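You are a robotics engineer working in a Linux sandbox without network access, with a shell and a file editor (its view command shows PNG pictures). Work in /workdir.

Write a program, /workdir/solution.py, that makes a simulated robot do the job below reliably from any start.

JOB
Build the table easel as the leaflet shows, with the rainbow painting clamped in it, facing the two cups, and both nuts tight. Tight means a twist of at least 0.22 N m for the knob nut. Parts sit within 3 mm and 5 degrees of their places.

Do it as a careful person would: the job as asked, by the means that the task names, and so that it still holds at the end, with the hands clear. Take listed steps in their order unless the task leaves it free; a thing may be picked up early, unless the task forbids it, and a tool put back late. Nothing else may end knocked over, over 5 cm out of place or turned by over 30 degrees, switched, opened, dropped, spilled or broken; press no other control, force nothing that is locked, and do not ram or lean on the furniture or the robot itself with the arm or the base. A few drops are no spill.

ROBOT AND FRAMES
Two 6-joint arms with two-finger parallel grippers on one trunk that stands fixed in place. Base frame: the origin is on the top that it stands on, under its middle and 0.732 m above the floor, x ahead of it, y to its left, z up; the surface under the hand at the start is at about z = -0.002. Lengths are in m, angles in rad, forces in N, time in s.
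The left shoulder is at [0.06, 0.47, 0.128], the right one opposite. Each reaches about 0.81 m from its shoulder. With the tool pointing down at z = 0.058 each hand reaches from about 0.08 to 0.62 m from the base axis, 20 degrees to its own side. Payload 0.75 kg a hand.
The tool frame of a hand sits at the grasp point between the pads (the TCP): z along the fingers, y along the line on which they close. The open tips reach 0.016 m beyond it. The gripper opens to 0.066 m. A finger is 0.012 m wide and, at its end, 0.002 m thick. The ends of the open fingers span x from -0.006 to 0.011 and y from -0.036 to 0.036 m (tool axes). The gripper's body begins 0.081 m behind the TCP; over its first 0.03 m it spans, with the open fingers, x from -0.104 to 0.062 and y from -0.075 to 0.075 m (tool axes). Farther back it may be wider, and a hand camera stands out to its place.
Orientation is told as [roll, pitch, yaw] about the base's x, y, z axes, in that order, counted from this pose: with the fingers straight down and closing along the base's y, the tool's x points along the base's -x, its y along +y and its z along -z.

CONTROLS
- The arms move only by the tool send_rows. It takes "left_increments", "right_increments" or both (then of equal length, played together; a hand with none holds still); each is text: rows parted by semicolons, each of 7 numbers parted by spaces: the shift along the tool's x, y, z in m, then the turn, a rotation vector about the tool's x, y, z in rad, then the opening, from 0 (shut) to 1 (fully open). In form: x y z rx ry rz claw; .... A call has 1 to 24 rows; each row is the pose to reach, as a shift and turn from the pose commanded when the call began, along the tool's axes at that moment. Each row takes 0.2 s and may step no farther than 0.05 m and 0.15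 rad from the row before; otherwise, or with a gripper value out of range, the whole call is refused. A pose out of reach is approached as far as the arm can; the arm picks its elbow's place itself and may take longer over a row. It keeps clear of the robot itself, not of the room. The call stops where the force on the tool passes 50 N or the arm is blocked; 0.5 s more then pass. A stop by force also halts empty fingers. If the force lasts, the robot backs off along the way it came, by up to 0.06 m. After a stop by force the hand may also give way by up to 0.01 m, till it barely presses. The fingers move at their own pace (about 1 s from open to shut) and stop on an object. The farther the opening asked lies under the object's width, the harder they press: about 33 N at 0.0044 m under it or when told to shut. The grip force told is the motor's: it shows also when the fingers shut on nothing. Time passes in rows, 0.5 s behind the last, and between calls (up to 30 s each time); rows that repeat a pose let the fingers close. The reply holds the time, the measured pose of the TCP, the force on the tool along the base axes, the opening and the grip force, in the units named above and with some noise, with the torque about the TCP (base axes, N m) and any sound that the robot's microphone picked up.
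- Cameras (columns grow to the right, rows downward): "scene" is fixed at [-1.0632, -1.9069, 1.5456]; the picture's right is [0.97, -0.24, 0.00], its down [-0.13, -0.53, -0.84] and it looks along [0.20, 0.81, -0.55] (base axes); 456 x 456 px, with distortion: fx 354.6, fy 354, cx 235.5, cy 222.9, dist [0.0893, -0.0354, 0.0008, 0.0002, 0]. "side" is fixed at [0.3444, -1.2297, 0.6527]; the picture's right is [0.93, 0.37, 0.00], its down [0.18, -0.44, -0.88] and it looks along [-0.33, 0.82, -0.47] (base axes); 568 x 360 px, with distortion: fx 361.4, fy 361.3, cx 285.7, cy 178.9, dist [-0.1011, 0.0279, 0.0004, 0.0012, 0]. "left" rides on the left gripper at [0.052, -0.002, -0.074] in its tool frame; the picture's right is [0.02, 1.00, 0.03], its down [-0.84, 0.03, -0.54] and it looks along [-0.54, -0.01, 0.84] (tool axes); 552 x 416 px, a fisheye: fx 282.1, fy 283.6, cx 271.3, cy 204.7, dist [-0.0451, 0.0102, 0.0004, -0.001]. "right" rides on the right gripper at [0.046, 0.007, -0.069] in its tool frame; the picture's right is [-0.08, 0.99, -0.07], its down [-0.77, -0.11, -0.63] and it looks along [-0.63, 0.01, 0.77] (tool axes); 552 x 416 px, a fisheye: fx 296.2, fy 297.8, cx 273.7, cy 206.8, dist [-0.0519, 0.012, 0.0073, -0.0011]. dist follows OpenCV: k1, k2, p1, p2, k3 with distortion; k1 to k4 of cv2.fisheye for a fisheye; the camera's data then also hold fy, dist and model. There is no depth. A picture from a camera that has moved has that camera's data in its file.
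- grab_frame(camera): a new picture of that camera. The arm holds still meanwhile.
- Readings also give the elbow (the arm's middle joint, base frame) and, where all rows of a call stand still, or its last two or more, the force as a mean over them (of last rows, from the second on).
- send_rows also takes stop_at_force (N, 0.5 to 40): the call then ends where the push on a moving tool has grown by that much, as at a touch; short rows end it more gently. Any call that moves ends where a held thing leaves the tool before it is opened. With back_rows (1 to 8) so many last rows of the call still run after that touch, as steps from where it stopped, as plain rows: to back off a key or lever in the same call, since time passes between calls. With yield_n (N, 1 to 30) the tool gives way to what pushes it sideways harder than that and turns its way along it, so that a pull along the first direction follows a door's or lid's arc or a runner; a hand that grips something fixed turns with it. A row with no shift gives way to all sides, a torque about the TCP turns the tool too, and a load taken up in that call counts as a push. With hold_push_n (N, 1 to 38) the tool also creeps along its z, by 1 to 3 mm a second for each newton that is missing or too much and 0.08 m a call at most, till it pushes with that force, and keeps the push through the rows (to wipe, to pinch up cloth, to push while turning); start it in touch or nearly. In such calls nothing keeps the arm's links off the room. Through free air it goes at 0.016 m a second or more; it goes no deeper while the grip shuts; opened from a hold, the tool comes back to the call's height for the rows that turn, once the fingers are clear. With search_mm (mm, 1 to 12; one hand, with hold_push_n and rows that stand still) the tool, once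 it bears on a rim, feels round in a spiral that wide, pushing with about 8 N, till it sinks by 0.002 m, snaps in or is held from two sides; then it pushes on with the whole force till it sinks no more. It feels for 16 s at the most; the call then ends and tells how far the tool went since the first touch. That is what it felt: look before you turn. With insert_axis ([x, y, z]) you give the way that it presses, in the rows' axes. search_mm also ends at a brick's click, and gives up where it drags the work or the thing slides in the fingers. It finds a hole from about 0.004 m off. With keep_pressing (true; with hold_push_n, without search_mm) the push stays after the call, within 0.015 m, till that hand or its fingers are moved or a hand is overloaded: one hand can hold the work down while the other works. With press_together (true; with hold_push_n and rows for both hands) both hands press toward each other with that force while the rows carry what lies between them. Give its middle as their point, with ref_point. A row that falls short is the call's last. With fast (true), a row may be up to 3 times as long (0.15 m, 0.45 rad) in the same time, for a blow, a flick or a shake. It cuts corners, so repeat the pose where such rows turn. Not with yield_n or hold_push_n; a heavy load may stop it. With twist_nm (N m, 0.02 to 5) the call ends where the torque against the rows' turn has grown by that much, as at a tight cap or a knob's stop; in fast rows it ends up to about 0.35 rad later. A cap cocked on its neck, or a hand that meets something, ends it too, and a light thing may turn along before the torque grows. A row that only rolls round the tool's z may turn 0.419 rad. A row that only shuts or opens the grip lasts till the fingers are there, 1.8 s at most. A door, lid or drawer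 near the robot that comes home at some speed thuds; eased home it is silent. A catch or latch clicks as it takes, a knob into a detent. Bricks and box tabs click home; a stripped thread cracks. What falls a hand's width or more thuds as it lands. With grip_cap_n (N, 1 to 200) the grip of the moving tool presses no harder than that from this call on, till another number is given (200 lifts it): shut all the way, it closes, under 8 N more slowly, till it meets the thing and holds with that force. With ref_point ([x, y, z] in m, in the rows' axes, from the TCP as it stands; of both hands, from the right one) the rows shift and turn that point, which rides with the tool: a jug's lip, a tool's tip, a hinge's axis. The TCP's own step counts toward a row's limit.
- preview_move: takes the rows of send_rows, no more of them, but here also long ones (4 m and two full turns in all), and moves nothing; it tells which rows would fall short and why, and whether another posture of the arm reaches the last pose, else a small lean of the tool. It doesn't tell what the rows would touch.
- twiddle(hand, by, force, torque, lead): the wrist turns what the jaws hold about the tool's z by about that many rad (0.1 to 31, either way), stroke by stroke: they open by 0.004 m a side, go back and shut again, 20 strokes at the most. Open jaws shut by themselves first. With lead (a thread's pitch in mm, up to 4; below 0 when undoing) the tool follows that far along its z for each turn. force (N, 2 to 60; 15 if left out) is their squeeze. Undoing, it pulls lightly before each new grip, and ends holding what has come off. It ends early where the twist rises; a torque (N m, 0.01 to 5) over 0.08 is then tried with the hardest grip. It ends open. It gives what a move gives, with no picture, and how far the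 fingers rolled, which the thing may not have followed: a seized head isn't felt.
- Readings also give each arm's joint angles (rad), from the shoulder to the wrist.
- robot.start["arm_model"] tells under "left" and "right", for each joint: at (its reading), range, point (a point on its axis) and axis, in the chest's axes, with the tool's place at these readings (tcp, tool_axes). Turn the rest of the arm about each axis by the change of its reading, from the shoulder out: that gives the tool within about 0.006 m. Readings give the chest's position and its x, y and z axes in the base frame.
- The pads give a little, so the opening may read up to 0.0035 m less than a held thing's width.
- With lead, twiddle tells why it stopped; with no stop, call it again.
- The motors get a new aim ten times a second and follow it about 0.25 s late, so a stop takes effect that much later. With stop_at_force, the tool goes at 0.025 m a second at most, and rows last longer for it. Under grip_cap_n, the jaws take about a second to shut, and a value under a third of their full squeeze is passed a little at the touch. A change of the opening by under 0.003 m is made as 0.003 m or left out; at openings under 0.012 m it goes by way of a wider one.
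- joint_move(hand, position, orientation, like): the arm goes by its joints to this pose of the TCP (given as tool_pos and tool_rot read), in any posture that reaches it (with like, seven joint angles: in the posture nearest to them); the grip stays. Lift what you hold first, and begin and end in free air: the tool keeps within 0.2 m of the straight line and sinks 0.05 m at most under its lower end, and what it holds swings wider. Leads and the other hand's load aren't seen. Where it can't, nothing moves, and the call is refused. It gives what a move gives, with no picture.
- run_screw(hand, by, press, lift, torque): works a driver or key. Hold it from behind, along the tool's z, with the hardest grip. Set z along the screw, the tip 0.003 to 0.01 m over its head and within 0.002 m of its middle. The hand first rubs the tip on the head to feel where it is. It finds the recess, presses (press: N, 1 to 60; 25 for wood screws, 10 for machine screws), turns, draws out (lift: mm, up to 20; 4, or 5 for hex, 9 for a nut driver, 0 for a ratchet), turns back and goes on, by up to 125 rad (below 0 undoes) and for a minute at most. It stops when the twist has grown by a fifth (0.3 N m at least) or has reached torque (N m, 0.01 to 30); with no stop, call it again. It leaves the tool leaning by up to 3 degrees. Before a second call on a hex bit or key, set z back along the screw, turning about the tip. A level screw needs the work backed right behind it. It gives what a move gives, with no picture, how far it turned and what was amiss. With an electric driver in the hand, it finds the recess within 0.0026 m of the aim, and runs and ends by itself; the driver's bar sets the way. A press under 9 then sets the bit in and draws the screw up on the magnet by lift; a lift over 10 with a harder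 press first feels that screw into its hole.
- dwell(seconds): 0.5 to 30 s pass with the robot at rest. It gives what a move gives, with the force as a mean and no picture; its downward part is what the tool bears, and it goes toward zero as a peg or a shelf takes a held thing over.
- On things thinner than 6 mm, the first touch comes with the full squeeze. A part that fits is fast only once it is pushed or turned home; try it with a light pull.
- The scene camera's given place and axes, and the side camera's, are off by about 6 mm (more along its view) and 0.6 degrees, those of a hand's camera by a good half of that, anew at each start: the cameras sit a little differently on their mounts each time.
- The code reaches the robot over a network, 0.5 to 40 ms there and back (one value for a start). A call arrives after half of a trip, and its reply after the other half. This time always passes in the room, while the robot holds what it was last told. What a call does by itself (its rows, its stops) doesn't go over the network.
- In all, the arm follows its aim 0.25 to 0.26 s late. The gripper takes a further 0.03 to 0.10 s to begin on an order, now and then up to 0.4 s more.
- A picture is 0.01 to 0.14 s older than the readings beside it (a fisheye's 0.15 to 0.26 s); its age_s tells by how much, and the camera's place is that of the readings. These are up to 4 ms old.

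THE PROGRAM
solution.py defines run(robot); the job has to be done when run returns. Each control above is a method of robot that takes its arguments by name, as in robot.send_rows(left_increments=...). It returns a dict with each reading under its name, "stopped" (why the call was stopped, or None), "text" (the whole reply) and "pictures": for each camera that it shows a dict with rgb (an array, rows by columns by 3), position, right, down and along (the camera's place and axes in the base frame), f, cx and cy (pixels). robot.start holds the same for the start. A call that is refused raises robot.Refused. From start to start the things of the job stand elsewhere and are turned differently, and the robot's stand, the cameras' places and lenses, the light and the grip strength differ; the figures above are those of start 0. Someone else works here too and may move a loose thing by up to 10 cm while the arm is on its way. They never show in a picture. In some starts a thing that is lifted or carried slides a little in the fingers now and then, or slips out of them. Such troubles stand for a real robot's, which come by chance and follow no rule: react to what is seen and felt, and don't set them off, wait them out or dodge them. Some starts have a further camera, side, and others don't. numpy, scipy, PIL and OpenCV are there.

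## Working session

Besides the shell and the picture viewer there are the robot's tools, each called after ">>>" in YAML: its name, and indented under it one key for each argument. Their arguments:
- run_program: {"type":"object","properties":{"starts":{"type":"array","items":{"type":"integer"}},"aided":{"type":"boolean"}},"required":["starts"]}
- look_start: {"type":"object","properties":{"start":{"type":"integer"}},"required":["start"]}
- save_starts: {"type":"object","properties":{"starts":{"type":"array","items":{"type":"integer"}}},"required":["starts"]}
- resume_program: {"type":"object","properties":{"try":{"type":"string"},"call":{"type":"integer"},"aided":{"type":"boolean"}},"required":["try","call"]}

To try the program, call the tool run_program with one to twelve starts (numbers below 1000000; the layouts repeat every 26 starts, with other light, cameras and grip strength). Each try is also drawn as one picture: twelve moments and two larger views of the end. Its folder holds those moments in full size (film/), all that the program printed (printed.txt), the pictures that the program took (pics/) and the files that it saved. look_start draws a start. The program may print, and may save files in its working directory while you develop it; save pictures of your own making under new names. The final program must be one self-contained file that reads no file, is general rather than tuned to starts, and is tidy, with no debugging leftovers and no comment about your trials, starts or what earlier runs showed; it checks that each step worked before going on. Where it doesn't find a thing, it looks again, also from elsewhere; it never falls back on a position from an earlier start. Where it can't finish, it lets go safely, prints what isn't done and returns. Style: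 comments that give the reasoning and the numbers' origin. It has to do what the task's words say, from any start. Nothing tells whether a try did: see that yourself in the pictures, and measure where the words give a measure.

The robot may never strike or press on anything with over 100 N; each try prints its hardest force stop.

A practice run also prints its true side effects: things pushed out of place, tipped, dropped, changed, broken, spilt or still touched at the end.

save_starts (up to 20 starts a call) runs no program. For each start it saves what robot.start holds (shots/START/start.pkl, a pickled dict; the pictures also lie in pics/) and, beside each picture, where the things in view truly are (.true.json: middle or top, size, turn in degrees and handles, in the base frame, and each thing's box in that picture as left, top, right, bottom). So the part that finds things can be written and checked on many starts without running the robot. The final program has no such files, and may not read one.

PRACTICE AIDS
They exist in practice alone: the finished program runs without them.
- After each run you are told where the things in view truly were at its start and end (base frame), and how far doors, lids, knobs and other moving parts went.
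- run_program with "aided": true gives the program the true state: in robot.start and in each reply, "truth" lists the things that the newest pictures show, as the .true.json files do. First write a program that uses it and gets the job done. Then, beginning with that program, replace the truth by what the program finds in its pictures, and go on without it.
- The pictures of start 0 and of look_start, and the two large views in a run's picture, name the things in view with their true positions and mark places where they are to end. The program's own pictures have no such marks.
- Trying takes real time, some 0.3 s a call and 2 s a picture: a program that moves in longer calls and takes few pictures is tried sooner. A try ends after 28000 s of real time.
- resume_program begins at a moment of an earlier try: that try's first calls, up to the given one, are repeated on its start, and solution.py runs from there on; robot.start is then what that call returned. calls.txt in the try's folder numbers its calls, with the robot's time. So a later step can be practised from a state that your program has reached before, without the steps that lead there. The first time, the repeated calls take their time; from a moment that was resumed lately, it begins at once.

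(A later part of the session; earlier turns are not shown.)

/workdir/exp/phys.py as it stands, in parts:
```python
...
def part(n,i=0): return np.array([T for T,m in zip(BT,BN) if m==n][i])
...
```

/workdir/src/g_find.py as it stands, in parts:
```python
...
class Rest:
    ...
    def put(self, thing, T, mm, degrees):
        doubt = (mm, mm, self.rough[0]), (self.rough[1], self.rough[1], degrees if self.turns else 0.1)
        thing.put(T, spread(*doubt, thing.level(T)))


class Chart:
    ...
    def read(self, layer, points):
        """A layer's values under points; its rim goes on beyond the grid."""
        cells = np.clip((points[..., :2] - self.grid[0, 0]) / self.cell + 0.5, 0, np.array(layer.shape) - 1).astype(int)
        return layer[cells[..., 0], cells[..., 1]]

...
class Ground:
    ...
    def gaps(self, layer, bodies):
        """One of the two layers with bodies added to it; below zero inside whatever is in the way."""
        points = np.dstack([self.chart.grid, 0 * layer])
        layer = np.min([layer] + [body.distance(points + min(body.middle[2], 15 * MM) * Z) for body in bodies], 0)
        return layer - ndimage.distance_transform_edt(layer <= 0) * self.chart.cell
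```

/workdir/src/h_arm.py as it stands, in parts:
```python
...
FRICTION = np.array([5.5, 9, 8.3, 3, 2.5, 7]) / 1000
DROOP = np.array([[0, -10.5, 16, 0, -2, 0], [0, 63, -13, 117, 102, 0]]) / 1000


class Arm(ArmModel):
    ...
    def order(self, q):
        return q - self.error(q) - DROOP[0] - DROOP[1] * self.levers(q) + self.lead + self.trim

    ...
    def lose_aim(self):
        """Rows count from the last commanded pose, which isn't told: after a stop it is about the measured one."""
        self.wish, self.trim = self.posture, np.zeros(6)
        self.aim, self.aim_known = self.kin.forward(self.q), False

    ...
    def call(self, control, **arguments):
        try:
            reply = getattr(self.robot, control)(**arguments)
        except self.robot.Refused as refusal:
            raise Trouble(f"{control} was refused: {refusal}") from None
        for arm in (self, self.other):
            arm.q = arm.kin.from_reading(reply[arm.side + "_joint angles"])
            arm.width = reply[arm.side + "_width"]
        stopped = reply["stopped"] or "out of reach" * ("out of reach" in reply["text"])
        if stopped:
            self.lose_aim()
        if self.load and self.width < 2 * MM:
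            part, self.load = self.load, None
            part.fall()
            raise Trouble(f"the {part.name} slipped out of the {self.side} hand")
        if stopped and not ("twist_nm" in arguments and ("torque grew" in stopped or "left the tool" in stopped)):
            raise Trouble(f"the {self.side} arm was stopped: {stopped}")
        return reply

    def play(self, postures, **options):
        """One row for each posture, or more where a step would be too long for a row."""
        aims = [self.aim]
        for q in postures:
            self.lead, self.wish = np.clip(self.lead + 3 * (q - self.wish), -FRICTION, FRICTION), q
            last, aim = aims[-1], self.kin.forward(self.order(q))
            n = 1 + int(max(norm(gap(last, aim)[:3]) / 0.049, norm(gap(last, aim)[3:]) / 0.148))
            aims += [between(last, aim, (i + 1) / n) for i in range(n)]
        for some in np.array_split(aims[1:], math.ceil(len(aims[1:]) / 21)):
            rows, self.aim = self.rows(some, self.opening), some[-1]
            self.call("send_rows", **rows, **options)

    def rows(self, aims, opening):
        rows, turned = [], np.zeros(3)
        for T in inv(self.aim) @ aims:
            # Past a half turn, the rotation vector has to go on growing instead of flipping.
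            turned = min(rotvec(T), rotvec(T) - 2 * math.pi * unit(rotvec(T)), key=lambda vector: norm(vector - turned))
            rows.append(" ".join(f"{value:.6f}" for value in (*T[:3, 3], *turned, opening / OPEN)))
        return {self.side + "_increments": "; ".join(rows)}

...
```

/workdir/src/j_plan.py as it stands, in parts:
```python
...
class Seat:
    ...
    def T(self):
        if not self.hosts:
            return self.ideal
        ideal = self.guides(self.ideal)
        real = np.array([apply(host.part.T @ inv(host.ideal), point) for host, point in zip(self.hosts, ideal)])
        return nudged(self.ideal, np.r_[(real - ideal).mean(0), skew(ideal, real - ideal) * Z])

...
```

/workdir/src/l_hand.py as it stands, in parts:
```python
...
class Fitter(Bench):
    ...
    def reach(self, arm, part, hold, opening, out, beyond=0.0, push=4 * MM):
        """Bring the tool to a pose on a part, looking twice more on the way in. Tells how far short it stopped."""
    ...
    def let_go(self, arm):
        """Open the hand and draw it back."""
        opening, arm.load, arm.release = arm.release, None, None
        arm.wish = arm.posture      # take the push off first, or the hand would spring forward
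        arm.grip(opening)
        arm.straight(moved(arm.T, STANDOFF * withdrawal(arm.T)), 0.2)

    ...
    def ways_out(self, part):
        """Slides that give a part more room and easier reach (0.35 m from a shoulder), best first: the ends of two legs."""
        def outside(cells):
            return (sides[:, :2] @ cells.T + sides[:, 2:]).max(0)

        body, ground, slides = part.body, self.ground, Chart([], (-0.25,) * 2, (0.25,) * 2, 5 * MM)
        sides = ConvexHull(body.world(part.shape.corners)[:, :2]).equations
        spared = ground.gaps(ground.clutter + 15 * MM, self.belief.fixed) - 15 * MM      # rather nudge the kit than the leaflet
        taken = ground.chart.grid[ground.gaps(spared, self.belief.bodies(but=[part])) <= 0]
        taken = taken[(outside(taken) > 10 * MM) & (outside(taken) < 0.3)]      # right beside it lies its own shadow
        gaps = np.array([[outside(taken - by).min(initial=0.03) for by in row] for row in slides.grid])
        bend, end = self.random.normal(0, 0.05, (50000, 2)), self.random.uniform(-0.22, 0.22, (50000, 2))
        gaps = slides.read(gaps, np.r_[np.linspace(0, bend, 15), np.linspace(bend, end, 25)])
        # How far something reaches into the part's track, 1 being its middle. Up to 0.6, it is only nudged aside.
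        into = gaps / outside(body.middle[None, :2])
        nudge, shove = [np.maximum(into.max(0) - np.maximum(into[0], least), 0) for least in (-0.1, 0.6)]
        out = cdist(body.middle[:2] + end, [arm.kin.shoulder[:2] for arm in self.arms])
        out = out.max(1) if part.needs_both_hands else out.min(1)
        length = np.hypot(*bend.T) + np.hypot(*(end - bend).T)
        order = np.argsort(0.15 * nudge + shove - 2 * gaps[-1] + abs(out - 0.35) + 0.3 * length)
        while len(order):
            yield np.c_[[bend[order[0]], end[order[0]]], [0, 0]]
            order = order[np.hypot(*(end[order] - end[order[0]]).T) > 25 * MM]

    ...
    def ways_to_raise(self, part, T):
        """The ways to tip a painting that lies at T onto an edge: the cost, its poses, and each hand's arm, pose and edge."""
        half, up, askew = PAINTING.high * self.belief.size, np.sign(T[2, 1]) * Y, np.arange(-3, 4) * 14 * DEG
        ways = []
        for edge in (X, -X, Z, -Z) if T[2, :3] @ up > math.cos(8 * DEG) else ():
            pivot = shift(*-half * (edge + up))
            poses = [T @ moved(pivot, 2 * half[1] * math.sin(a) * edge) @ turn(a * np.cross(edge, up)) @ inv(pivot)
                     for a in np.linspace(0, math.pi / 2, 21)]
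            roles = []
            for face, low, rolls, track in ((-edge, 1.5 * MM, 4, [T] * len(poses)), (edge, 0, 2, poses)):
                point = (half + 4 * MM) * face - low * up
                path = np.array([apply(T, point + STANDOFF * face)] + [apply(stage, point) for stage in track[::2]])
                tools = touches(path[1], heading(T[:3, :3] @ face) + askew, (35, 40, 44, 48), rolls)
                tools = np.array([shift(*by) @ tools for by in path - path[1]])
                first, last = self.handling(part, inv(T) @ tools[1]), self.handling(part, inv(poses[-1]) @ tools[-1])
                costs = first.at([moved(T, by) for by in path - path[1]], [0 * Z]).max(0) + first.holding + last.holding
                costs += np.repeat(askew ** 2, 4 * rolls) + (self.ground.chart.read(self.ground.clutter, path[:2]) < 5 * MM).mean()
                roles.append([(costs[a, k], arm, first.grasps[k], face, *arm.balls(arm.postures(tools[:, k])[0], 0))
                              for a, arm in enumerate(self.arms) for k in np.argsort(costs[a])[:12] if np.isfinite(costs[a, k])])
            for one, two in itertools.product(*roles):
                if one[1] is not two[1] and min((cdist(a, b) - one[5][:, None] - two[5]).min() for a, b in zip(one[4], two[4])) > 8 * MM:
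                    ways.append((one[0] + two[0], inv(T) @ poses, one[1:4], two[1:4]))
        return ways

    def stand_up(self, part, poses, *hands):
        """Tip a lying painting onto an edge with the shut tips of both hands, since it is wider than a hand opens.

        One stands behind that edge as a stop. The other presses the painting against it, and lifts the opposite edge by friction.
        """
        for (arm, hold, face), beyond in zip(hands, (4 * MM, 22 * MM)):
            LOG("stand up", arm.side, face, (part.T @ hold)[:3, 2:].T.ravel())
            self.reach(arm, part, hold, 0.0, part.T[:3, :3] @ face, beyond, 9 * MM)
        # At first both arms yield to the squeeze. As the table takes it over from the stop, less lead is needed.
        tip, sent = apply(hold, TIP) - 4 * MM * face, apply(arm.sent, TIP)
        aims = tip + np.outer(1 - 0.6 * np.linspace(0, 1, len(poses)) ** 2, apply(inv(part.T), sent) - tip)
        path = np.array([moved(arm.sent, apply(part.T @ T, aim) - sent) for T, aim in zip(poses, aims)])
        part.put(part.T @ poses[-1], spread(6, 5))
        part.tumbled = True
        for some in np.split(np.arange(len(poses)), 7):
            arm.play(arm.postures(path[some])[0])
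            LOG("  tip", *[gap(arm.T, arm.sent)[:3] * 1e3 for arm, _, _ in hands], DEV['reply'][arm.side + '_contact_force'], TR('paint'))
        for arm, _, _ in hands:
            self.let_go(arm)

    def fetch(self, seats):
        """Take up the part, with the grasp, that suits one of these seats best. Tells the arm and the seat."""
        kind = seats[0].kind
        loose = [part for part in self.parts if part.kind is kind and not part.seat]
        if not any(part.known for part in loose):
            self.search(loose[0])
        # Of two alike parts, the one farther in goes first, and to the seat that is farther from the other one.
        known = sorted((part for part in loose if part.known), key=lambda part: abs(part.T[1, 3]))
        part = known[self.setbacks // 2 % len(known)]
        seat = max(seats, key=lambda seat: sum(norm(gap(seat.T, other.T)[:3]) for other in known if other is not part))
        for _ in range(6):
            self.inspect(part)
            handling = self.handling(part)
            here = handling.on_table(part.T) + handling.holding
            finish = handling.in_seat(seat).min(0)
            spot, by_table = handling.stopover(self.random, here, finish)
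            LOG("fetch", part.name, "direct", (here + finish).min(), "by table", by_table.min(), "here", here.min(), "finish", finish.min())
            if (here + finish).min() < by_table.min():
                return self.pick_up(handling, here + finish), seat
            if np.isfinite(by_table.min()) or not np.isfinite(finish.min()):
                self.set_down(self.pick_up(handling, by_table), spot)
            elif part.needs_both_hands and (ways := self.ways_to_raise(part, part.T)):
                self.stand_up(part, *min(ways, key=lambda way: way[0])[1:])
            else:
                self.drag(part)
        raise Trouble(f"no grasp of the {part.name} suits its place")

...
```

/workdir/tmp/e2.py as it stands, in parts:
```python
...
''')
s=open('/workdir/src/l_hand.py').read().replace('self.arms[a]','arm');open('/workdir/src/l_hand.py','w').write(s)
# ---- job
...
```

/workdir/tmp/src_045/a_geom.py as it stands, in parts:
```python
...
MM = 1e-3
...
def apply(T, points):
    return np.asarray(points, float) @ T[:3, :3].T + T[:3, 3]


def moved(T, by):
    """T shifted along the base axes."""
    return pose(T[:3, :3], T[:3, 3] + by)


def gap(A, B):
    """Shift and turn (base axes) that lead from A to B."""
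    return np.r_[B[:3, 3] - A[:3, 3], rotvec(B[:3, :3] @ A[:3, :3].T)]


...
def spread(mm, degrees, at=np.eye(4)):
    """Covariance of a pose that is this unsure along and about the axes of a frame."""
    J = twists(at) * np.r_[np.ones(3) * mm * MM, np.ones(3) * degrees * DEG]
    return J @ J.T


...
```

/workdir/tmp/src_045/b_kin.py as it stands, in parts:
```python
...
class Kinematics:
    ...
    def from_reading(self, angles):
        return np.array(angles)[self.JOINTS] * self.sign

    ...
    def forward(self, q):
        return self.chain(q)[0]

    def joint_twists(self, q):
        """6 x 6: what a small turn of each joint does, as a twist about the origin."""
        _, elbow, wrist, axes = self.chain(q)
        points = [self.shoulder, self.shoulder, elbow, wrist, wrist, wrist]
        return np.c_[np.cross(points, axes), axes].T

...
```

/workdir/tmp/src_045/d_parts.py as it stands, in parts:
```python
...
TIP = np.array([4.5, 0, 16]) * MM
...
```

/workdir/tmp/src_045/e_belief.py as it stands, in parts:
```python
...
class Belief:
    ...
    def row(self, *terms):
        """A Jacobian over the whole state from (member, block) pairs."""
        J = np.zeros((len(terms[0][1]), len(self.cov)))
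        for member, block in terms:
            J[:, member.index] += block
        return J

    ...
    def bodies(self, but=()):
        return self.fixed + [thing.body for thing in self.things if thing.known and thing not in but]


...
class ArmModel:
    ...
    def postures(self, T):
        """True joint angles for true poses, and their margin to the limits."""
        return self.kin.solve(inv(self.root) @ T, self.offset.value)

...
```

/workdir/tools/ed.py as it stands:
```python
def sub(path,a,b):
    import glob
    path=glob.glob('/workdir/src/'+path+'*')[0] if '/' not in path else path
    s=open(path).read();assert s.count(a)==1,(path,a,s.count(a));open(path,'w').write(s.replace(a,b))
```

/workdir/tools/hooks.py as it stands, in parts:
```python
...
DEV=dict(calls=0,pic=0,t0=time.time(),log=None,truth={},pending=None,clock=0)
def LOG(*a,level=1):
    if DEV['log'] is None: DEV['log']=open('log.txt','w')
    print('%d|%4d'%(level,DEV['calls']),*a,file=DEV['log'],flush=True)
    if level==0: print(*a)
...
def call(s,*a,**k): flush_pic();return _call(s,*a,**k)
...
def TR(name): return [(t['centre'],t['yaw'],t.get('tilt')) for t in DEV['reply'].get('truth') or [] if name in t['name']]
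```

```bash
cd /workdir && cat src/m_job.py; cat exp/j8.py exp/j1.py; cat tools/build.py tools/hooks.py
```

```text
# ----------------------------------------------------------------------------
# The job
# ----------------------------------------------------------------------------

FOOTPRINT = Shape([box(100, (-112, 70), (0, BEAM_TOP))], step=12 * MM)
# Where the beam should stand for both hands to reach every seat (m ahead of the robot), going by the
# grasp planner: with the cups toward the robot, and with the cups away from it.
STANDS = ((-90 * DEG, 0.22, 0.29), (90 * DEG, 0.19, 0.26))
STROKE = 5.4       # rad: the range of the hand's roll, less a margin


def place_of(T):
    return np.r_[T[:2, 3], heading(T[:3, 0])]


class Job(Fitter):

    def __init__(self, robot):
        super().__init__(robot)
        self.steps = leaflet_steps(self.base)
        self.seats = [seat for seats in self.steps.values() for seat in seats]
        self.plan = [("find the parts", self.survey), ("bring the base within reach", self.place_base),
                     ("stand the painting up", self.raise_painting)]
        for name in self.steps:
            self.plan.append((f"fit the {name}" + "s" * (name in PAIRS), partial(self.complete, name)))
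        self.plan += [("check the finished easel", self.last_check), ("clear the hands", self.stand_clear)]

    def misplacement(self, places):
        """0 for the best place (x, y, yaw) of the base, 1 at the edge of those that will do."""
        x, y, yaw = np.moveaxis(places, -1, 0)
        off = np.min([np.linalg.norm([(2 * x - near - far) / (far - near), y / 0.05, wrap(yaw - facing) / (20 * DEG)], axis=0)
                      for facing, near, far in STANDS], 0)
        # A hand has to point straight down from 35 mm over its nut, which with a large kit takes all its reach.
        kin, post = self.arms[0].kin, POSTS[1] * MM * self.belief.size
        rise = self.steps["nut"][0].ideal[2, 3] + 35 * MM + kin.hand - apply(self.belief.stand.T, kin.shoulder)[2]
        out = np.hypot(x + post * abs(np.cos(yaw)) - kin.shoulder[0], abs(y) - post * abs(np.sin(yaw)) + kin.shoulder[1])
        return np.maximum(off, 1.4 + (np.hypot(out, rise) - kin.upper - kin.fore) / (20 * MM))

    def base_route(self):
        """Poses through which to slide the base to a good place, past the boards and as few parts as can be."""
        chart, size = self.ground.chart, self.belief.size
        points = np.dstack([chart.grid, np.zeros(chart.grid.shape[:2])])
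        loose = [part for part in self.parts[1:] if part.known and not part.seat]
        layers = [self.ground.gaps(self.ground.clutter, self.belief.fixed)]
        layers += [part.body.distance(points + part.body.middle * Z) for part in loose]
        rim = FOOTPRINT.points[FOOTPRINT.points[:, 2] == 0] @ [size, size * 1j, 0]
        now = place_of(self.base.T)

        def along(routes):
            corners = np.concatenate([np.tile(now, (len(routes), 1, 1)), routes.reshape(-1, 3, 3)], 1)
            return np.concatenate([np.linspace(corners[:, i], corners[:, i + 1], 7, axis=1) for i in range(3)], 1)

        def cost(routes):
            places = along(routes)
            swept = (places[..., :2] @ [1, 1j])[..., None] + rim * np.exp(1j * places[..., 2:])
            cells = np.stack([swept.real, swept.imag], -1)
            gaps = np.array([chart.read(layer, cells).min(2) for layer in layers])
            lack = np.maximum(np.minimum(gaps[:, :, :1] - 2 * MM, 12 * MM) - gaps, 0).max(2)
            length = abs(np.diff(swept, axis=1)).max(2).sum(1)
            off = self.misplacement(places[:, -1])
            return lack[0] / MM + (lack[1:] > 0).sum(0) + 2 * off ** 2 + off ** 6 + 3 * length, lack

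        facing, near, far = self.random.choice(STANDS, 3000).T
        ends = np.c_[self.random.uniform(near, far), 0 * near, now[2] + wrap(facing - now[2])]
        ends += self.random.normal(0, [0.005, 0.03, 0.2], ends.shape)
        shares = np.sort(np.c_[self.random.uniform(size=(len(ends), 3, 2)), np.ones((len(ends), 3, 1))]).transpose(0, 2, 1)
        routes = (now + shares * (ends - now)[:, None]).reshape(-1, 9)
        route = seek(lambda routes: cost(routes)[0], routes, [0.04, 0.04, 0.2] * 2 + [0.015, 0.015, 0.1], self.random)
        LOG("route", now, route, cost(route[None])[0], cost(route[None])[1].ravel() * 1e3)
        return ([shift(x, y) @ turn(yaw * Z) for x, y, yaw in along(route[None])[0]],
                [part for part, lack in zip(loose, cost(route[None])[1][1:, 0]) if lack > 0])

    def place_base(self):
        """The tops of the uprights are within both hands' reach only with the base near the robot and square to it."""
        for _ in range(12):
            if self.base.missed:
                self.inspect(self.base)
            off = self.misplacement(place_of(self.base.T))
            if off < 1.1:
                return
            route, in_the_way = self.base_route()
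            if off < min(self.misplacement(place_of(route[-1])) + 0.25, 1.6):
                return      # the boards leave no better place
            if in_the_way:
                self.inspect(in_the_way[0])
                handling = self.handling(in_the_way[0])
                spot, costs = handling.stopover(self.random, handling.on_table(handling.part.T) + handling.holding,
                                                keep_out=[Body(FOOTPRINT, T, 1.3 * self.belief.size) for T in route[::2]])
                self.set_down(self.pick_up(handling, costs), spot)
            else:
                self.slide_base(route)
        raise Trouble("the base can't be brought within reach")

    def slide_base(self, route):
        """Slide the base by a side rail, as far along the route as one grasp allows."""
        handling = self.handling(self.base)
        costs = np.maximum.accumulate(handling.at(route, [0 * Z]) + handling.slant(route) + handling.holding)
        last = max(np.isfinite(costs.min((1, 2))).sum() - 1, 1)
        arm, grasp = handling.best(costs[last])
        self.take(self.base, arm, grasp)
        hold = inv(route[0]) @ arm.T
        arm.follow(arm.postures(np.array(route[:last + 1]) @ hold)[0], 0.25)
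        self.base.kind.rests[0].put(self.base, route[last], 6, 4)
        self.let_go(arm)
        self.inspect(self.base)

    def raise_painting(self):
        """If the painting has toppled, both hands have to get at it, and later the uprights would be in their way."""
        painting = next(part for part in self.parts if part.name == "painting")
        if painting.needs_both_hands or painting.tumbled or not painting.known:
            self.search(painting)
        if painting.needs_both_hands:
            self.put_aside(self.fetch(self.steps["painting"])[0])

    def look_at(self, seat, eyes):
        """Measure a fitted part: at home if it is to be seen there, else along the way in. Tells whether it was seen."""
        part, last = seat.part, max(seat.offset()[0], 0)
        points = Body(part.shape, seat.before(last / 2), self.belief.size).world(part.shape.sparse)
        end_on = [points.mean(0) - seat.way] * 3      # from there it wouldn't show how far in the part is
        picture = self.view(points, 0.09 + part.shape.radius + last / 2, elevation=(3, 65), unlike=eyes[-2:] + end_on)
        if not picture:
            raise Trouble(f"no hand finds a place to look at the {part.name} from")
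        eyes.append(picture.eye)
        self.review(picture, but=[part])
        before, best = self.belief.save(), (0.5, None)
        for back in [seat.thread, last, *np.linspace(0, seat.depth, 3 + int(seat.depth / (12 * MM)))]:
            seat.expect(back)
            quality = self.track(picture, part) or 0
            if quality > best[0]:
                best = quality + 0.08, self.belief.save()
            self.belief.restore(before)
            if quality > 0.65:
                break
        self.belief.restore(best[1] or before)
        LOG("look_at", part.name, round(best[0] - 0.08, 2), np.array(seat.offset()) * [1e3, 1e3, 1 / DEG], TRUE(seat))
        return best[1] is not None

    def check(self, seat):
        """Make sure that a part sits within the 3 mm and 5 degrees allowed, less what the measurement may err."""
        part, eyes, sightings = seat.part, [], 0
        for look in range(4):
            if self.look_at(seat, eyes):
                sightings += 1
                short, across, turned = seat.offset()
                if part.name == "peg" and short > (1 + 0.5 * look) * MM:
                    self.press(seat)
                elif short < seat.thread + 2.4 * MM and across < 2.6 * MM and turned < 4.5 * DEG or part.name == "peg":
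                    seat.checked = True
                    return
            if look == 1:
                self.inspect(self.base)
                self.unsettle()
        later = [other for other in self.seats[self.seats.index(seat):] if other.part and other.kind is not seat.kind]
        if later or seat.strokes:
            raise Trouble(f"the {part.name} is built in, but isn't in its place")
        if sightings > 1:
            return self.refit(seat)
        part.fall()
        part.seat = seat.part = None
        raise Trouble(f"the {part.name} isn't in its place")

    def refit(self, seat):
        """Take a part that sits askew or short of home, draw it out and put it in again."""
        part, handling = seat.part, self.handling(seat.part)
        arm, grasp = handling.best(handling.at([part.T], [0 * Z])[0] + handling.in_seat(seat)[0] + handling.holding)
        self.take(part, arm, grasp)
        arm.glide(seat.before(0) @ inv(part.value), -seat.way, seat.depth + 10 * MM, 8 * MM, push=8 * MM)
        if seat.offset()[0] < seat.depth:
            raise Trouble(f"the {part.name} doesn't come out")
        part.seat = seat.part = None
        self.unsettle()
        self.insert(arm, seat)

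    def hold_base(self, arm):
        handling = self.handling(self.base)
        handling.holding[self.arms.index(arm.other)] = np.inf
        self.pinch(self.base, *handling.best(handling.at([self.base.T], [0 * Z])[0] + handling.holding))
        self.unsettle()

    def tighten(self, seat):
        """Turn a nut by some strokes. The first six run it down, in a grip too light to harm the thread.

        Then the other hand holds the base, or the easel would turn along, and they go on in twos, firmly.
        """
        def tool(up):
            # At this height the tips hold the nut all the way down and still clear the head rail by 5 mm.
            T = pose(TOOL_DOWN, seat.before(14 * MM + up)[:3, 3])
            return T @ turn((-STROKE / 2 - arm.postures(T)[0][5]) * Z)

        arm, firmly = min(self.arms, key=lambda arm: norm(seat.T[:3, 3] - arm.kin.shoulder)), seat.strokes >= 6
        if seat.strokes > 24:
            raise Trouble("the nut doesn't get tight")
        (self.hold_base if firmly else self.park)(arm.other)
        arm.grip(56 * MM)
        self.go(arm, arm.postures(tool(STANDOFF))[0])
        for _ in range(2 if firmly else 6 - seat.strokes):
            self.review(arm.picture())
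            arm.release = arm.opening
            arm.settle(tool(0), -Z, [PAD], 1 * MM)
            seat.strokes += 1
            if firmly:
                over = self.pull_tight(arm)
                seat.thread, seat.checked = seat.thread * (not over), not over
            else:
                arm.shut(6)
                over = arm.roll(STROKE, twist_nm=0.15)["stopped"]
                seat.strokes = 6 if over else seat.strokes
            LOG("stroke", seat.strokes, round(arm.q[5], 2), round(arm.width * 1e3, 1), gap(seat.T, arm.T)[:3] * 1e3, TRUE(seat))
            arm.wish = arm.posture
            arm.grip(arm.release)
            arm.straight(moved(arm.T, 15 * MM * Z))
            arm.release = None
            seat.expect(max(seat.thread - seat.strokes * STROKE / (2 * math.pi) * PITCH * MM, 0))
            self.unsettle()
            arm.regain_aim()
            if not seat.thread:
                break
            arm.follow([arm.postures(tool(STANDOFF))[0]], 1.1)
            if over:
                break
        if firmly:
            self.let_go(arm.other)

    def pull_tight(self, arm):
        """One firm stroke, step by step. Tells whether the nut got tight in it.

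        The hand's roll tells the twist, less what the joint's own friction shows when it turns empty.
        """
        def twist(angle):
            return arm.roll(angle)[arm.side + "_torque"][2]

        friction, twists = np.mean([twist(0.05) for _ in range(4)]), np.zeros(1)
        arm.shut()
        # Once the nut is down the twist grows by 0.6 N m a rad. It is read to 0.025: three times over 0.3 is no chance.
        while arm.wish[5] < STROKE / 2 - 0.1 and arm.width > 22 * MM:
            twists = np.append(twists, twist(0.3 if twists[-1] < 0.1 else 0.07) - friction)
            LOG("  pull", round(friction, 2), twists[-1:], round(arm.width * 1e3, 1), level=2)
            if sum(twists[-5:] > 0.3) > 2 or twists[-1] > 0.45:
                return True
        return False

    def complete(self, name):
        """Do one step of the leaflet, or what is left of it."""
        seats = self.steps[name]
        for _ in range(40):
            unchecked = [seat for seat in self.seats if seat.part and not seat.checked]
            empty = [seat for seat in self.seats[:self.seats.index(seats[-1]) + 1] if not seat.part]
            slack = [seat for seat in seats if seat.thread]
            if self.base.missed:
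                self.inspect(self.base)
            elif unchecked:
                self.check(unchecked[-1])
            elif empty or slack:
                MARK(name)
                if empty:
                    self.insert(*self.fetch([seat for seat in empty if seat.kind is empty[0].kind]))
                else:
                    self.tighten(slack[0])
                # The pegs sit loosely, and walk outward whenever the frame is handled.
                for seat in self.steps["peg"]:
                    seat.checked &= name in ("peg", "cup")
            else:
                return
        raise Trouble(f"the {name} doesn't stay in its place")

    def last_check(self):
        for seat in self.steps["peg"]:
            self.press(seat)
        for seat in self.seats:
            seat.checked = False
        self.complete("cup")

    def stand_clear(self):
        for arm in self.arms:
            self.park(arm)

    def free_hands(self):
        """After a setback: leave a part that has gone in where it is, and set any other one down."""
        for arm in self.arms:
            part = arm.load
            if part is self.base:
                part.kind.rests[0].put(part, shift(*part.T[:2, 3]) @ turn(heading(part.T[:3, 0]) * Z), 6, 4)
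            elif part and part.seat:
                self.leave(arm)
            elif part:
                arm.shut()
                self.put_aside(arm)
            if arm.release is not None:
                self.let_go(arm)

    def work(self):
        """Go through the plan. A step that fails is taken up again where it stands, eight times at the most."""
        while self.plan and self.setbacks < 8:
            name, step = self.plan[0]
            try:
                self.free_hands()
                MARK(name)
                step()
                self.plan, self.setbacks = self.plan[1:], 0
            except Trouble as trouble:
                print(f"Setback ({name}): {trouble}.")
                LOG("TROUBLE", trouble)
                self.setbacks += 1
                self.base.missed = True      # it may have been moved, and everything else goes by it


def run(robot):
    job = Job(robot)
    job.work()
    undone = [name for name, _ in job.plan[:-1]]
    if job.plan:
        job.plan, job.setbacks = job.plan[-1:], 0
        job.work()
    print("Not done: " + ", ".join(undone) + "." if undone else "The easel is built and both nuts are tight.")
def run(robot):
    job=begin(robot)
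    try:
        if not RESUME: job.plan=job.plan[:3]
        last=job.plan[-1:];job.plan=job.plan[:-1];job.work();job.plan=last
        try: MARK('stand');job.raise_painting()
        except Trouble as t: print(t)
        mark('end');print(DEV['calls'],TR('paint'))
    except Exception: LOG(traceback.format_exc()[-500:],level=0)
    flush_pic()
def run(robot):
    job=begin(robot)
    try:
        job.work();mark('end');print([n for n,_ in job.plan][:1],DEV['calls'])
    except Exception: LOG(traceback.format_exc()[-500:],level=0)
    flush_pic()
#!/usr/bin/env python3
"""build.py final | dev [extra.py ...]"""
import sys,glob,re,py_compile
s=''.join(open(f).read() for f in sorted(glob.glob('/workdir/src/*.py')))
if sys.argv[1]=='final':
    s=''.join(l for l in s.splitlines(True) if not re.match(r'\s*(LOG|MARK)\(',l))
    assert 'LOG(' not in s
else:
    s+=''.join('\n\n'+open(f).read() for f in sys.argv[2:])
open('/workdir/solution.py','w').write(s);py_compile.compile('/workdir/solution.py',doraise=True);print(len(s.splitlines()),'lines')
# ---- development hooks (not part of the final program)
import resource,pickle,os,sys,time,traceback,io
np.set_printoptions(precision=2,suppress=True,linewidth=200)
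DEV=dict(calls=0,pic=0,t0=time.time(),log=None,truth={},pending=None,clock=0)
def LOG(*a,level=1):
    if DEV['log'] is None: DEV['log']=open('log.txt','w')
    print('%d|%4d'%(level,DEV['calls']),*a,file=DEV['log'],flush=True)
    if level==0: print(*a)
class Proxy:
    def __init__(s,r): s.r=r;s.start=r.start;s.Refused=r.Refused
    def __getattr__(s,n):
        def f(**k):
            DEV['calls']+=1;o=getattr(s.r,n)(**k);DEV['reply']=o if 'left_width' in o else DEV.get('reply');DEV['clock']=o.get('clock',DEV['clock'])
            if n=='grab_frame': DEV['truth']=o.get('truth') or []
            elif n!='preview_move':
                x=[l for l in o['text'].split('\n') if 'joints allow' not in l and not l.startswith(('left_','right_','chest','clock','truth','stops so far')) and l.strip()]
                if x: LOG('SAID',n,x,o['stopped'])
            return o
        return f
def _globals():
    G={id(v):k for k,v in globals().items() if isinstance(v,Shape)};G.update({id(v):'KINDS[%r]'%k for k,v in KINDS.items()});return G
def snapshot(obj,path):
    G=_globals()
    class P(pickle.Pickler):
        def persistent_id(s,o):
            if isinstance(o,Proxy): return 'DEV["robot"]'
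            if isinstance(o,type) and globals().get(o.__name__) is o: return o.__name__
            return G.get(id(o))
    P(open(path,'wb')).dump(obj)
def unsnap(path):
    class U(pickle.Unpickler):
        def persistent_load(s,k): return eval(k)
    return U(open(path,'rb')).load()
def flush_pic():
    """Save the last picture with the state after it was used."""
    if DEV['pending']:
        n,p,tr=DEV['pending'];DEV['pending']=None;job=DEV['job'];rgb,g=p.rgb,job.ground
        p=copy.copy(p);p.rgb,job.ground=rgb.astype(np.uint8),None
        for k in('sight','tones','ink','edges'): vars(p).pop(k,None)
        snapshot((p,job,tr),'st/p%03d.pkl'%n);job.ground=g
_pic,_call=Arm.picture,Arm.call
def picture(s):
    flush_pic();p=_pic(s);DEV['pic']+=1;LOG('PIC',DEV['pic'],s.side);DEV['pending']=(DEV['pic'],p,DEV['truth']);return p
def call(s,*a,**k): flush_pic();return _call(s,*a,**k)
Arm.picture,Arm.call=picture,call
def mark(name):
    job=DEV['job'];flush_pic();job.ground.chart.pictures=[]
    snapshot((job,DEV['calls'],DEV['pic']),'st/c%04d.pkl'%DEV['calls']);LOG('MARK',name,'real',round(time.time()-DEV['t0']),'cpu',round(time.process_time()),'clock',DEV['clock'],'rss',resource.getrusage(0).ru_maxrss//1024)
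def begin(robot):
    os.makedirs('st',exist_ok=True);DEV['robot']=Proxy(robot);DEV['reply']=robot.start
    if RESUME and robot.start.get('clock',1)>0: DEV['job'],DEV['calls'],DEV['pic']=min(map(unsnap,RESUME),key=lambda s:sum(norm(a.q-a.kin.from_reading(robot.start[a.side+'_joint angles'])) for a in s[0].arms))
    else: DEV['job']=Job(DEV['robot'])
    return DEV['job']
RESUME=None
MARK=mark
NAMES={'base':'easel base','peg':'ledge peg','painting':'rainbow painting','nut':'knob nut','cup':'steel cup'}
def TRUE(seat):
    """True offset (easel axes, mm) of the seat's part from its place, and its tilt, where the truth shows it."""
    for t in DEV['truth']:
        if t['name']=='easel base': DEV['base']=t
    b=DEV.get('base');c=[t for t in DEV['truth'] if t['name']==NAMES.get(seat.kind.name,seat.kind.name)]
    if not b or not c: return ''
    s=b['size'][0]/.2;R=rot(b['yaw']*DEG*Z);o=[((np.array(t['centre'])-b['centre'])@R+BASE.middle*s-apply(seat.local,seat.kind.shape.middle)*s)*1e3 for t in c]
    k=np.argmin([norm(v) for v in o]);return 'TRUE %s tilt %s'%(o[k].round(1),c[k].get('tilt'))

# Tries run side by side in little memory: one at a time does the survey's large computation.
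import fcntl,ctypes
_choose,_view=choose,Bench.view
def choose(thing,c,pictures,**k):
    if len(pictures)>10 and not DEV.get('lock'): DEV['lock']=open('/workdir/tmp/lock%d'%(os.getpid()%2),'w');fcntl.flock(DEV['lock'],fcntl.LOCK_EX)
    return _choose(thing,c,pictures,**k)
def view(s,*a,**k):
    if DEV.get('lock'):
        flush_pic()
        for p in s.ground.chart.pictures: vars(p).clear()
        Picture.likeness.cache_clear();Picture.edge_distance.cache_clear();DEV.pop('lock').close()
    ctypes.CDLL('libc.so.6').malloc_trim(0);return _view(s,*a,**k)
Bench.view=view

def TR(name): return [(t['centre'],t['yaw'],t.get('tilt')) for t in DEV['reply'].get('truth') or [] if name in t['name']]
```

```bash
cd /workdir && free -m; nproc; cat /sys/fs/cgroup/memory.max 2>/dev/null; df -h . | tail -1; ls runs | tail -12; grep MARK runs/045_start127/log.txt | cut -c1-100 | awk 'NR%4==1'
```

```text
               total        used        free      shared  buff/cache   available
Mem:            3984         312        3715          13         160        3672
Swap:              0           0           0
2
/dev/vda        252G   15G   67G  18% /
046_start8
048_start10
048_start112
048_start114
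048_start124
048_start20
048_start36
049_start10
049_start112
049_start114
049_start124
049_start20
1|   0 MARK find the parts real 0 cpu 1 clock 0 rss 94
1| 192 MARK upright real 444 cpu 90 clock 376.8 rss 549
1| 310 MARK peg real 666 cpu 99 clock 561.1 rss 549
1| 545 MARK fit the painting real 1057 cpu 121 clock 932.6 rss 549
1| 725 MARK fit the head rail real 1349 cpu 139 clock 1283.3 rss 549
1| 988 MARK nut real 1524 cpu 152 clock 1504.6 rss 549
1|1259 MARK nut real 2041 cpu 171 clock 2082.7 rss 549
1|1413 MARK check the finished easel real 2416 cpu 188 clock 2381.7 rss 549
```

```bash
cd /workdir && for s in 20 114; do grep -n -E "stand up|  tip|drag|TROUBLE" runs/049_start$s/log.txt | cut -c1-230 | head -24; echo; done
```

```text
311:1| 133 drag left painting [ -35.15  -18.32    0.   -149.86  -76.64    0.  ] [ 0.    0.17 -0.98]
405:1| 159 stand up right [-0. -0. -1.] [ 0.53  0.37 -0.77  0.26  0.16  0.02]
416:1| 172 stand up left [0. 0. 1.] [-0.54 -0.2  -0.82  0.38  0.21  0.02]
438:1| 191   tip [14.05 -3.4   1.55] [-10.9   -4.15   0.89] [3.1, 2.6, -2.5] [([0.307, 0.185, 0.011], -74.0, 97)]
439:1| 192   tip [14.09 -3.18  2.87] [-9.65 -2.75 -0.1 ] [3.3, 2.0, -3.1] [([0.304, 0.185, 0.018], -73.0, 105)]
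440:1| 193   tip [-1.83  1.57  2.51] [-1.75  4.03  0.84] [6.8, -3.6, -1.2] [([0.32, 0.19, 0.005], -67.0, 90)]
441:1| 194   tip [-2.08  1.57  2.34] [-2.    2.84  0.61] [6.9, -3.6, -2.3] [([0.32, 0.19, 0.005], -67.0, 90)]
442:1| 195   tip [-2.08  1.57  2.34] [-1.44  3.1   0.69] [6.6, -3.8, -1.8] [([0.32, 0.19, 0.005], -67.0, 90)]
443:1| 196   tip [-2.08  1.57  2.34] [-1.54  3.91  0.27] [7.5, -3.8, -0.6] [([0.32, 0.19, 0.005], -67.0, 90)]
444:1| 197   tip [-2.08  1.57  2.34] [-2.04  2.98  0.06] [6.9, -4.9, -0.3] [([0.32, 0.19, 0.005], -67.0, 90)]
511:1| 213 stand up right [-0. -0. -1.] [ 0.51  0.39 -0.77  0.27  0.16  0.02]
522:1| 227 stand up left [0. 0. 1.] [-0.53 -0.23 -0.82  0.38  0.22  0.02]
539:1| 242   tip [ 8.26 -1.64  2.69] [-9.25 -3.06  1.04] [1.9, 2.7, -2.2] [([0.317, 0.191, 0.011], -69.0, 97)]
540:1| 243   tip [ 3.59 -0.18  2.56] [-3.16  2.87 -0.15] [1.3, -0.3, -3.6] [([0.321, 0.194, 0.005], -67.0, 90)]
541:1| 244   tip [0.43 0.88 2.57] [-1.53  3.23  0.13] [6.5, -3.4, -1.5] [([0.323, 0.195, 0.005], -66.0, 90)]
542:1| 245   tip [0.43 0.88 2.57] [-1.73  3.66 -0.4 ] [6.8, -4.5, -2.1] [([0.323, 0.195, 0.005], -66.0, 90)]
543:1| 246   tip [0.19 0.88 2.41] [-2.55  3.37  0.27] [6.9, -3.9, -1.8] [([0.323, 0.195, 0.005], -66.0, 90)]
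544:1| 247   tip [0.19 0.88 2.41] [-1.97  2.79 -0.18] [6.8, -3.5, -0.2] [([0.323, 0.195, 0.005], -66.0, 90)]
545:1| 248   tip [0.19 0.88 2.41] [-0.46  4.2  -0.41] [6.4, -3.9, -0.3] [([0.323, 0.195, 0.005], -66.0, 90)]
609:1| 263 stand up right [-0. -0. -1.] [ 0.5   0.4  -0.77  0.27  0.16  0.02]
621:1| 277 stand up left [0. 0. 1.] [-0.52 -0.24 -0.82  0.38  0.22  0.02]
641:1| 295   tip [13.88 -5.03  0.85] [-10.57  -4.72   1.27] [4.1, 2.5, -2.8] [([0.316, 0.197, 0.011], -71.0, 96)]
642:1| 296   tip [13.93 -4.81  2.18] [-9.8  -3.63  0.74] [3.4, 2.3, -2.6] [([0.314, 0.197, 0.018], -70.0, 105)]
643:1| 297   tip [-2.9   0.53  1.71] [-2.6   3.94  0.96] [7.0, -3.7, -3.2] [([0.328, 0.2, 0.011], -61.0, 90)]

335:1| 117 drag left painting [  21.02  -13.56    0.     33.87 -195.08    0.  ] [-0.   -0.47 -0.88]
436:1| 148 drag left painting [-5.31  5.4   0.   -2.37  2.    0.  ] [ 0.09  0.15 -0.98]
516:1| 177 drag left painting [-1.32  4.23  0.   -4.17  3.76  0.  ] [ 0.09  0.15 -0.98]
600:1| 207 drag left painting [ 7.32 -8.02  0.   -1.59  2.15  0.  ] [ 0.09  0.15 -0.98]
682:1| 233 stand up right [-1. -0. -0.] [-0.05  0.74 -0.67  0.45  0.11  0.02]
694:1| 248 stand up left [1. 0. 0.] [ 0.23 -0.7  -0.67  0.41  0.26  0.02]
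716:1| 273   tip [-21.11  16.71   4.22] [ 2.71 -6.96 -0.99] [-2.4, 4.2, -3.9] [([0.449, 0.18, 0.011], -71.0, 89)]
717:1| 274   tip [-18.66  15.26   5.62] [ 3.01 -4.42 -2.97] [-1.2, 4.3, -3.2] [([0.448, 0.178, 0.022], -71.0, 90)]
718:1| 275   tip [-17.44  14.54   6.31] [ 4.64 -3.52 -3.83] [-2.3, 4.8, -2.1] [([0.448, 0.175, 0.031], -72.0, 90)]
719:1| 276   tip [-17.27  14.72   7.7 ] [ 4.66 -4.2  -4.46] [-2.0, 5.2, -0.9] [([0.451, 0.171, 0.04], -73.0, 90)]
720:1| 277   tip [-17.18  14.99   9.19] [ 2.87 -3.24 -8.25] [-5.5, 5.4, 2.7] [([0.455, 0.163, 0.049], -75.0, 89)]
721:1| 278   tip [-17.18  14.99   9.19] [ -0.53  -5.63 -11.85] [-4.7, 5.9, 7.5] [([0.461, 0.155, 0.057], -82.0, 88)]
722:1| 279   tip [-4.98  5.92  7.92] [  5.67   0.61 -11.42] [-4.6, 2.8, 4.1] [([0.461, 0.148, 0.057], -83.0, 90)]
```

```bash
cd /workdir && cp -r src tmp/src_049 && cat tools/ed.py && grep -n "def gaps" -A12 src/i_space.py src/k_look.py src/g_find.py | head -40; grep -n "^TIP\|^PAD\|^STANDOFF" src/*; cat tmp/t.py
```

```text
def sub(path,a,b):
    import glob
    path=glob.glob('/workdir/src/'+path+'*')[0] if '/' not in path else path
    s=open(path).read();assert s.count(a)==1,(path,a,s.count(a));open(path,'w').write(s.replace(a,b))
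src/g_find.py:207:    def gaps(self, layer, bodies):
src/g_find.py-208-        """One of the two layers with bodies added to it; below zero inside whatever is in the way."""
src/g_find.py-209-        points = np.dstack([self.chart.grid, 0 * layer])
src/g_find.py-210-        layer = np.min([layer] + [body.distance(points + min(body.middle[2], 15 * MM) * Z) for body in bodies], 0)
src/g_find.py-211-        return layer - ndimage.distance_transform_edt(layer <= 0) * self.chart.cell
src/d_parts.py:54:PAD = np.array([4, 0, 9]) * MM       # the fingers toe in, so they touch near their tips
src/d_parts.py:55:TIP = np.array([4.5, 0, 16]) * MM
src/j_plan.py:196:STANDOFF = 30 * MM      # free moves begin and end this far from a grasp or a seat
from off import *
import off,time
from plan import top
off.LOG=lambda *a,**k:print("   ",a[1],a[3].round()) if a[0]=="drag" else 0
ims=[]
for r,c in [('048_start112',351),('048_start124',216),('048_start20',115),('048_start10',83),('048_start114',83),('048_start36',76)]:
    job=ck(r,c);job.setbacks=0;part=[p for p in job.parts if p.name=='painting'][0]
    job.reach=job.let_go=lambda *a,**k:0;E=[]
    for a in job.arms: a.straight=lambda *a:0
    for i in range(4):
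        t=time.time();w=job.ways_to_raise(part,part.T);print(r,(part.T[:3,3]*1e3).round(),round(heading(part.T[:3,0])/DEG),len(w),round(time.time()-t,1))
        if w:
            b=min(w,key=lambda w:w[0]);print('   ',round(b[0],2),[(h[0].side,(part.T@h[1])[:3,2],(part.T@h[1])[2,0].round(1)) for h in b[2:]]);break
        E.append(part.body.world(part.shape.points));t=time.time();job.drag(part);print(round(time.time()-t))
        part.put(Rest(PAINTING,Y).at(part.T[:2,3],heading(part.T[:3,0]),job.belief.size),spread(1,1))
    ims.append(top(job,3,E))
sheet(ims,3)
```

```bash
cd /workdir && cat > tmp/e.py <<'EOF'
from ed import sub
sub('h_','''DROOP = np.array([[0, -10.5, 16, 0, -2, 0], [0, 63, -13, 117, 102, 0]]) / 1000
''','''DROOP = np.array([[0, -10.5, 16, 0, -2, 0], [0, 63, -13, 117, 102, 0]]) / 1000
STIFFNESS = np.array([55, 260, 230, 80, 40, 10])      # N m a rad, by the same fit
''')
sub('h_','''        for arm in (self, self.other):
            arm.q = arm.kin.from_reading(reply[arm.side + "_joint angles"])
            arm.width = reply[arm.side + "_width"]
        stopped = reply["stopped"] or "out of reach" * ("out of reach" in reply["text"])
        if stopped:
            self.lose_aim()
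''','''        stopped = reply["stopped"] or "out of reach" * ("out of reach" in reply["text"])
        for arm in (self, self.other):
            arm.q = arm.kin.from_reading(reply[arm.side + "_joint angles"])
            arm.width = reply[arm.side + "_width"]
            if stopped and (arm is self or arm.side + "_increments" in arguments):
                arm.lose_aim()
''')
sub('h_','''    def play(self, postures, **options):
        """One row for each posture, or more where a step would be too long for a row."""
        aims = [self.aim]
        for q in postures:
            self.lead, self.wish = np.clip(self.lead + 3 * (q - self.wish), -FRICTION, FRICTION), q
            last, aim = aims[-1], self.kin.forward(self.order(q))
''','''    def head_for(self, q, force=0 * Z):
        """The pose to command next, for the arm to get to q and for its tips to bear with that force on what they touch."""
        self.lead, self.wish = np.clip(self.lead + 3 * (q - self.wish), -FRICTION, FRICTION), q
        torques = np.r_[force, np.cross(apply(self.kin.forward(q), TIP), force)] @ self.kin.joint_twists(q)
        return self.kin.forward(self.order(q) + torques / STIFFNESS)

    def pressing(self, path, forces):
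        """Rows along a path of tool poses, with a force for each. They have to be sent next."""
        aims = [self.head_for(q, force) for q, force in zip(self.postures(np.array(path))[0], forces)]
        rows, self.aim = self.rows(aims, self.opening), aims[-1]
        return rows

    def play(self, postures, **options):
        """One row for each posture, or more where a step would be too long for a row."""
        aims = [self.aim]
        for q in postures:
            last, aim = aims[-1], self.head_for(q)
''')
s=open('src/l_hand.py').read()
a=s.index('        for (arm, hold, face), beyond in zip(hands');b=s.index('    def fetch')
s=s[:a]+'''        for arm, hold, face in hands:
            LOG("stand up", arm.side, face, (part.T @ hold)[:3, 2:].T.ravel())
            self.reach(arm, part, hold, 0.0, part.T[:3, :3] @ face, 4 * MM)
        (stop, _, _), (lifter, hold, face) = hands
        tips = np.array([apply(T, apply(hold, TIP) - 4 * MM * face) for T in part.T @ poses])
        # Less of the weight is left to lift as it rises, and too hard a push on its top would topple it.
        squeeze = np.linspace(8, 2, len(poses))[:, None] * ((part.T @ poses)[:, :3, :3] @ face)
        tips, squeeze = np.r_[[tips[0]] * 3, tips], np.r_[np.outer([0.3, 0.7, 1], squeeze[0]), squeeze]
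        start, yielded = moved(lifter.sent, -apply(lifter.sent, TIP)), 0 * Z
        part.put(part.T @ poses[-1], spread(6, 5))
        part.tumbled = True
        for some in (slice(-3), slice(-3, None)):
            stop.call("send_rows", **stop.pressing([stop.sent] * len(tips), squeeze[some] * [1, 1, 0]),
                      **lifter.pressing([moved(start, tip + yielded) for tip in tips[some]], -squeeze[some]))
            yielded = gap(stop.sent, stop.T)[:3] * [1, 1, 0]      # the top has to end over where the foot has got to
            LOG("  tip", *[gap(arm.sent, arm.T)[:3] * 1e3 for arm, _, _ in hands], *[DEV['reply'][arm.side + '_contact_force'] for arm, _, _ in hands], TR('paint'))
        self.let_go(stop)
        self.let_go(lifter)

'''+s[b:]
open('src/l_hand.py','w').write(s)
sub('l_','np.linspace(0, math.pi / 2, 21)]','np.linspace(0, math.pi / 2, 13)]')
sub('l_','((-edge, 1.5 * MM, 4, [T] * len(poses)), (edge, 0, 2, poses))','((-edge, 1 * MM, 4, [T] * len(poses)), (edge, half[1] - 5 * MM, 2, poses))')
sub('l_','''        taken = ground.chart.grid[ground.gaps(spared, self.belief.bodies(but=[part])) <= 0]
        taken = taken[(outside(taken) > 10 * MM) & (outside(taken) < 0.3)]      # right beside it lies its own shadow
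''','''        away = outside(ground.chart.grid.reshape(-1, 2)).reshape(spared.shape)
        spared[away < 10 * MM] = 1      # its own shadow shows as clutter
        taken = ground.chart.grid[(ground.gaps(spared, self.belief.bodies(but=[part])) <= 0) & (away < 0.3)]
''')
sub('l_','''        order = np.argsort(0.15 * nudge + shove - 2 * gaps[-1] + abs(out - 0.35) + 0.3 * length)
''','''        order = np.argsort(0.15 * nudge + shove - 2 * gaps[-1] + abs(out - 0.35) + 0.3 * length + (np.hypot(*end.T) < 40 * MM))
''')
EOF
tools/py tmp/e.py && python3 tools/build.py dev tools/hooks.py exp/j8.py && tools/py tmp/t.py; sed -n '/^class Handling/,/def on_table/p' src/j_plan.py
```

```text
2740 lines
048_start112 [507. 272.  11.] 101 0 0.5
    left [ -29. -122.    0. -135. -189.    0.]
3
048_start112 [372.  83.   8.] 101 104 0.6
    0.89 [('right', array([-0.12,  0.63, -0.77]), np.float64(0.0)), ('left', array([ 0.11, -0.56, -0.82]), np.float64(0.0))]
048_start124 [459. 261.   8.] 117 0 0.5
    left [  -5.   -6.    0. -186.  -82.    0.]
2
048_start124 [274. 179.   8.] 117 30 0.7
    0.74 [('right', array([ 0.49,  0.42, -0.77]), np.float64(0.0)), ('left', array([-0.51, -0.26, -0.82]), np.float64(0.0))]
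048_start20 [464. 260.   8.] 113 0 0.5
    left [ -88.  -51.    0. -174.  -77.    0.]
3
048_start20 [290. 183.   8.] 113 60 0.6
    0.73 [('right', array([ 0.51,  0.39, -0.77]), np.float64(0.0)), ('left', array([-0.53, -0.23, -0.82]), np.float64(0.0))]
048_start10 [414. 206.  13.] 92 144 0.6
    0.62 [('right', array([ 0.13,  0.63, -0.77]), np.float64(0.0)), ('left', array([ 0.03, -0.74, -0.67]), np.float64(0.0))]
048_start114 [418. 198.  28.] -91 0 0.0
    left [  27.    6.    0.   17. -198.    0.]
2
048_start114 [435.  -1.   8.] -91 63 0.6
    0.78 [('left', array([-0.01, -0.64, -0.77]), np.float64(0.0)), ('right', array([ 0.01,  0.57, -0.82]), np.float64(0.0))]
048_start36 [419. 200.  25.] -89 0 0.0
    left [  30. -124.    0.    6. -209.    0.]
2
048_start36 [425.  -9.   8.] -89 59 0.6
    0.79 [('left', array([ 0.01, -0.64, -0.77]), np.float64(0.0)), ('right', array([-0.01,  0.57, -0.82]), np.float64(0.0))]
class Handling:
    """Which arm takes a part and how, and where it has to be set down on the way to be taken anew.

    Costs are tables by arm and grasp; infinite means that it can't be done. The grasps are those of the
    part's kind, unless other poses of the tool (in the part's axes) and an opening are given.
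    """

    def __init__(self, part, arms, ground, grasps=None, opening=0.0):
        self.part, self.arms, self.ground, self.size = part, arms, ground, part.belief.size
        self.grasps, self.openings, costs = part.kind.grasps(self.size), part.kind.openings(self.size), part.kind.costs
        if grasps is not None:
            self.grasps, self.openings, costs = grasps, np.full(len(grasps), opening), np.zeros(len(grasps))
        self.spaces = [Space(arm, ground, but=[part], other_arm=False) for arm in arms]
        body, self.holding = Body(part.shape, np.eye(4), self.size), np.tile(costs, (len(arms), 1)).astype(float)
        for (a, arm), g in itertools.product(enumerate(arms), range(len(self.grasps))):
            balls = arm.hand_balls(self.openings[g])
            if (body.distance(apply(self.grasps[g], balls[:, :3])) < balls[:, 3] + 1 * MM).any():
                self.holding[a, g] = np.inf

    def at(self, poses, shifts, allowed=None):
        """Costs of holding the part at each of these poses and at these shifts from it, and of letting go there."""
        allowed = np.isfinite(self.holding if allowed is None else self.holding + allowed)
        costs = np.full((len(poses), *allowed.shape), np.inf)
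        for (a, space), opening in itertools.product(enumerate(self.spaces), set(self.openings)):
            g = np.flatnonzero(allowed[a] & (self.openings == opening))
            if not len(g):
                continue
            tools = (np.array(poses)[:, None] @ self.grasps[g]).reshape(-1, 4, 4)
            _, first, same = np.unique(tools.reshape(-1, 16).round(4) + 0.0, axis=0, return_index=True, return_inverse=True)
            tools = np.array([tools[first]] * (len(shifts) + 3))
            tools[3:, :, :3, 3] += np.array(shifts)[:, None]
            tools[1:3, :, :3, 3] += np.multiply.outer([0.4 * STANDOFF, STANDOFF], withdrawal(tools[0]))
            postures, margin = space.arm.postures(tools)
            cost = strain(margin.min(0)) + np.where(np.ptp(postures, axis=0).max(1) > 2, np.inf, 0)
            gaps = np.full(len(cost), 1.0)
            for stage in postures:
                k = np.flatnonzero(np.isfinite(cost) & (gaps > 1.2 * MM))
                if len(k):
                    gaps[k] = np.minimum(gaps[k], space.clearance(stage[k], opening, reaching_in=True))
            cost += np.where(gaps > 1.2 * MM, 1 * MM / np.maximum(gaps, MM), np.inf)
            lack = -space.arm.kin.elbow_room(tools[0])
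            for k in np.flatnonzero(np.isfinite(cost) & (lack > 0)):
                cost[k] += lack[k] / (20 * MM) if space.arm.allowed(postures[0, k], opening) else np.inf
            costs[:, a, g] = cost[same.ravel()].reshape(len(poses), -1)
        return costs

    def slant(self, poses):
        """On the table, a grasp from straight above is the surest."""
        return 1 + (np.array(poses)[:, None] @ self.grasps)[:, None, :, 2, 2]

    def on_table(self, T, allowed=None):
```

```bash
cd /workdir && cat > tmp/e.py <<'EOF'
from ed import sub
sub('l_','[stop.sent] * len(tips),','[stop.sent] * len(tips[some]),')
EOF
tools/py tmp/e.py && python3 tools/build.py dev tools/hooks.py exp/j8.py
```

```text
2740 lines
```

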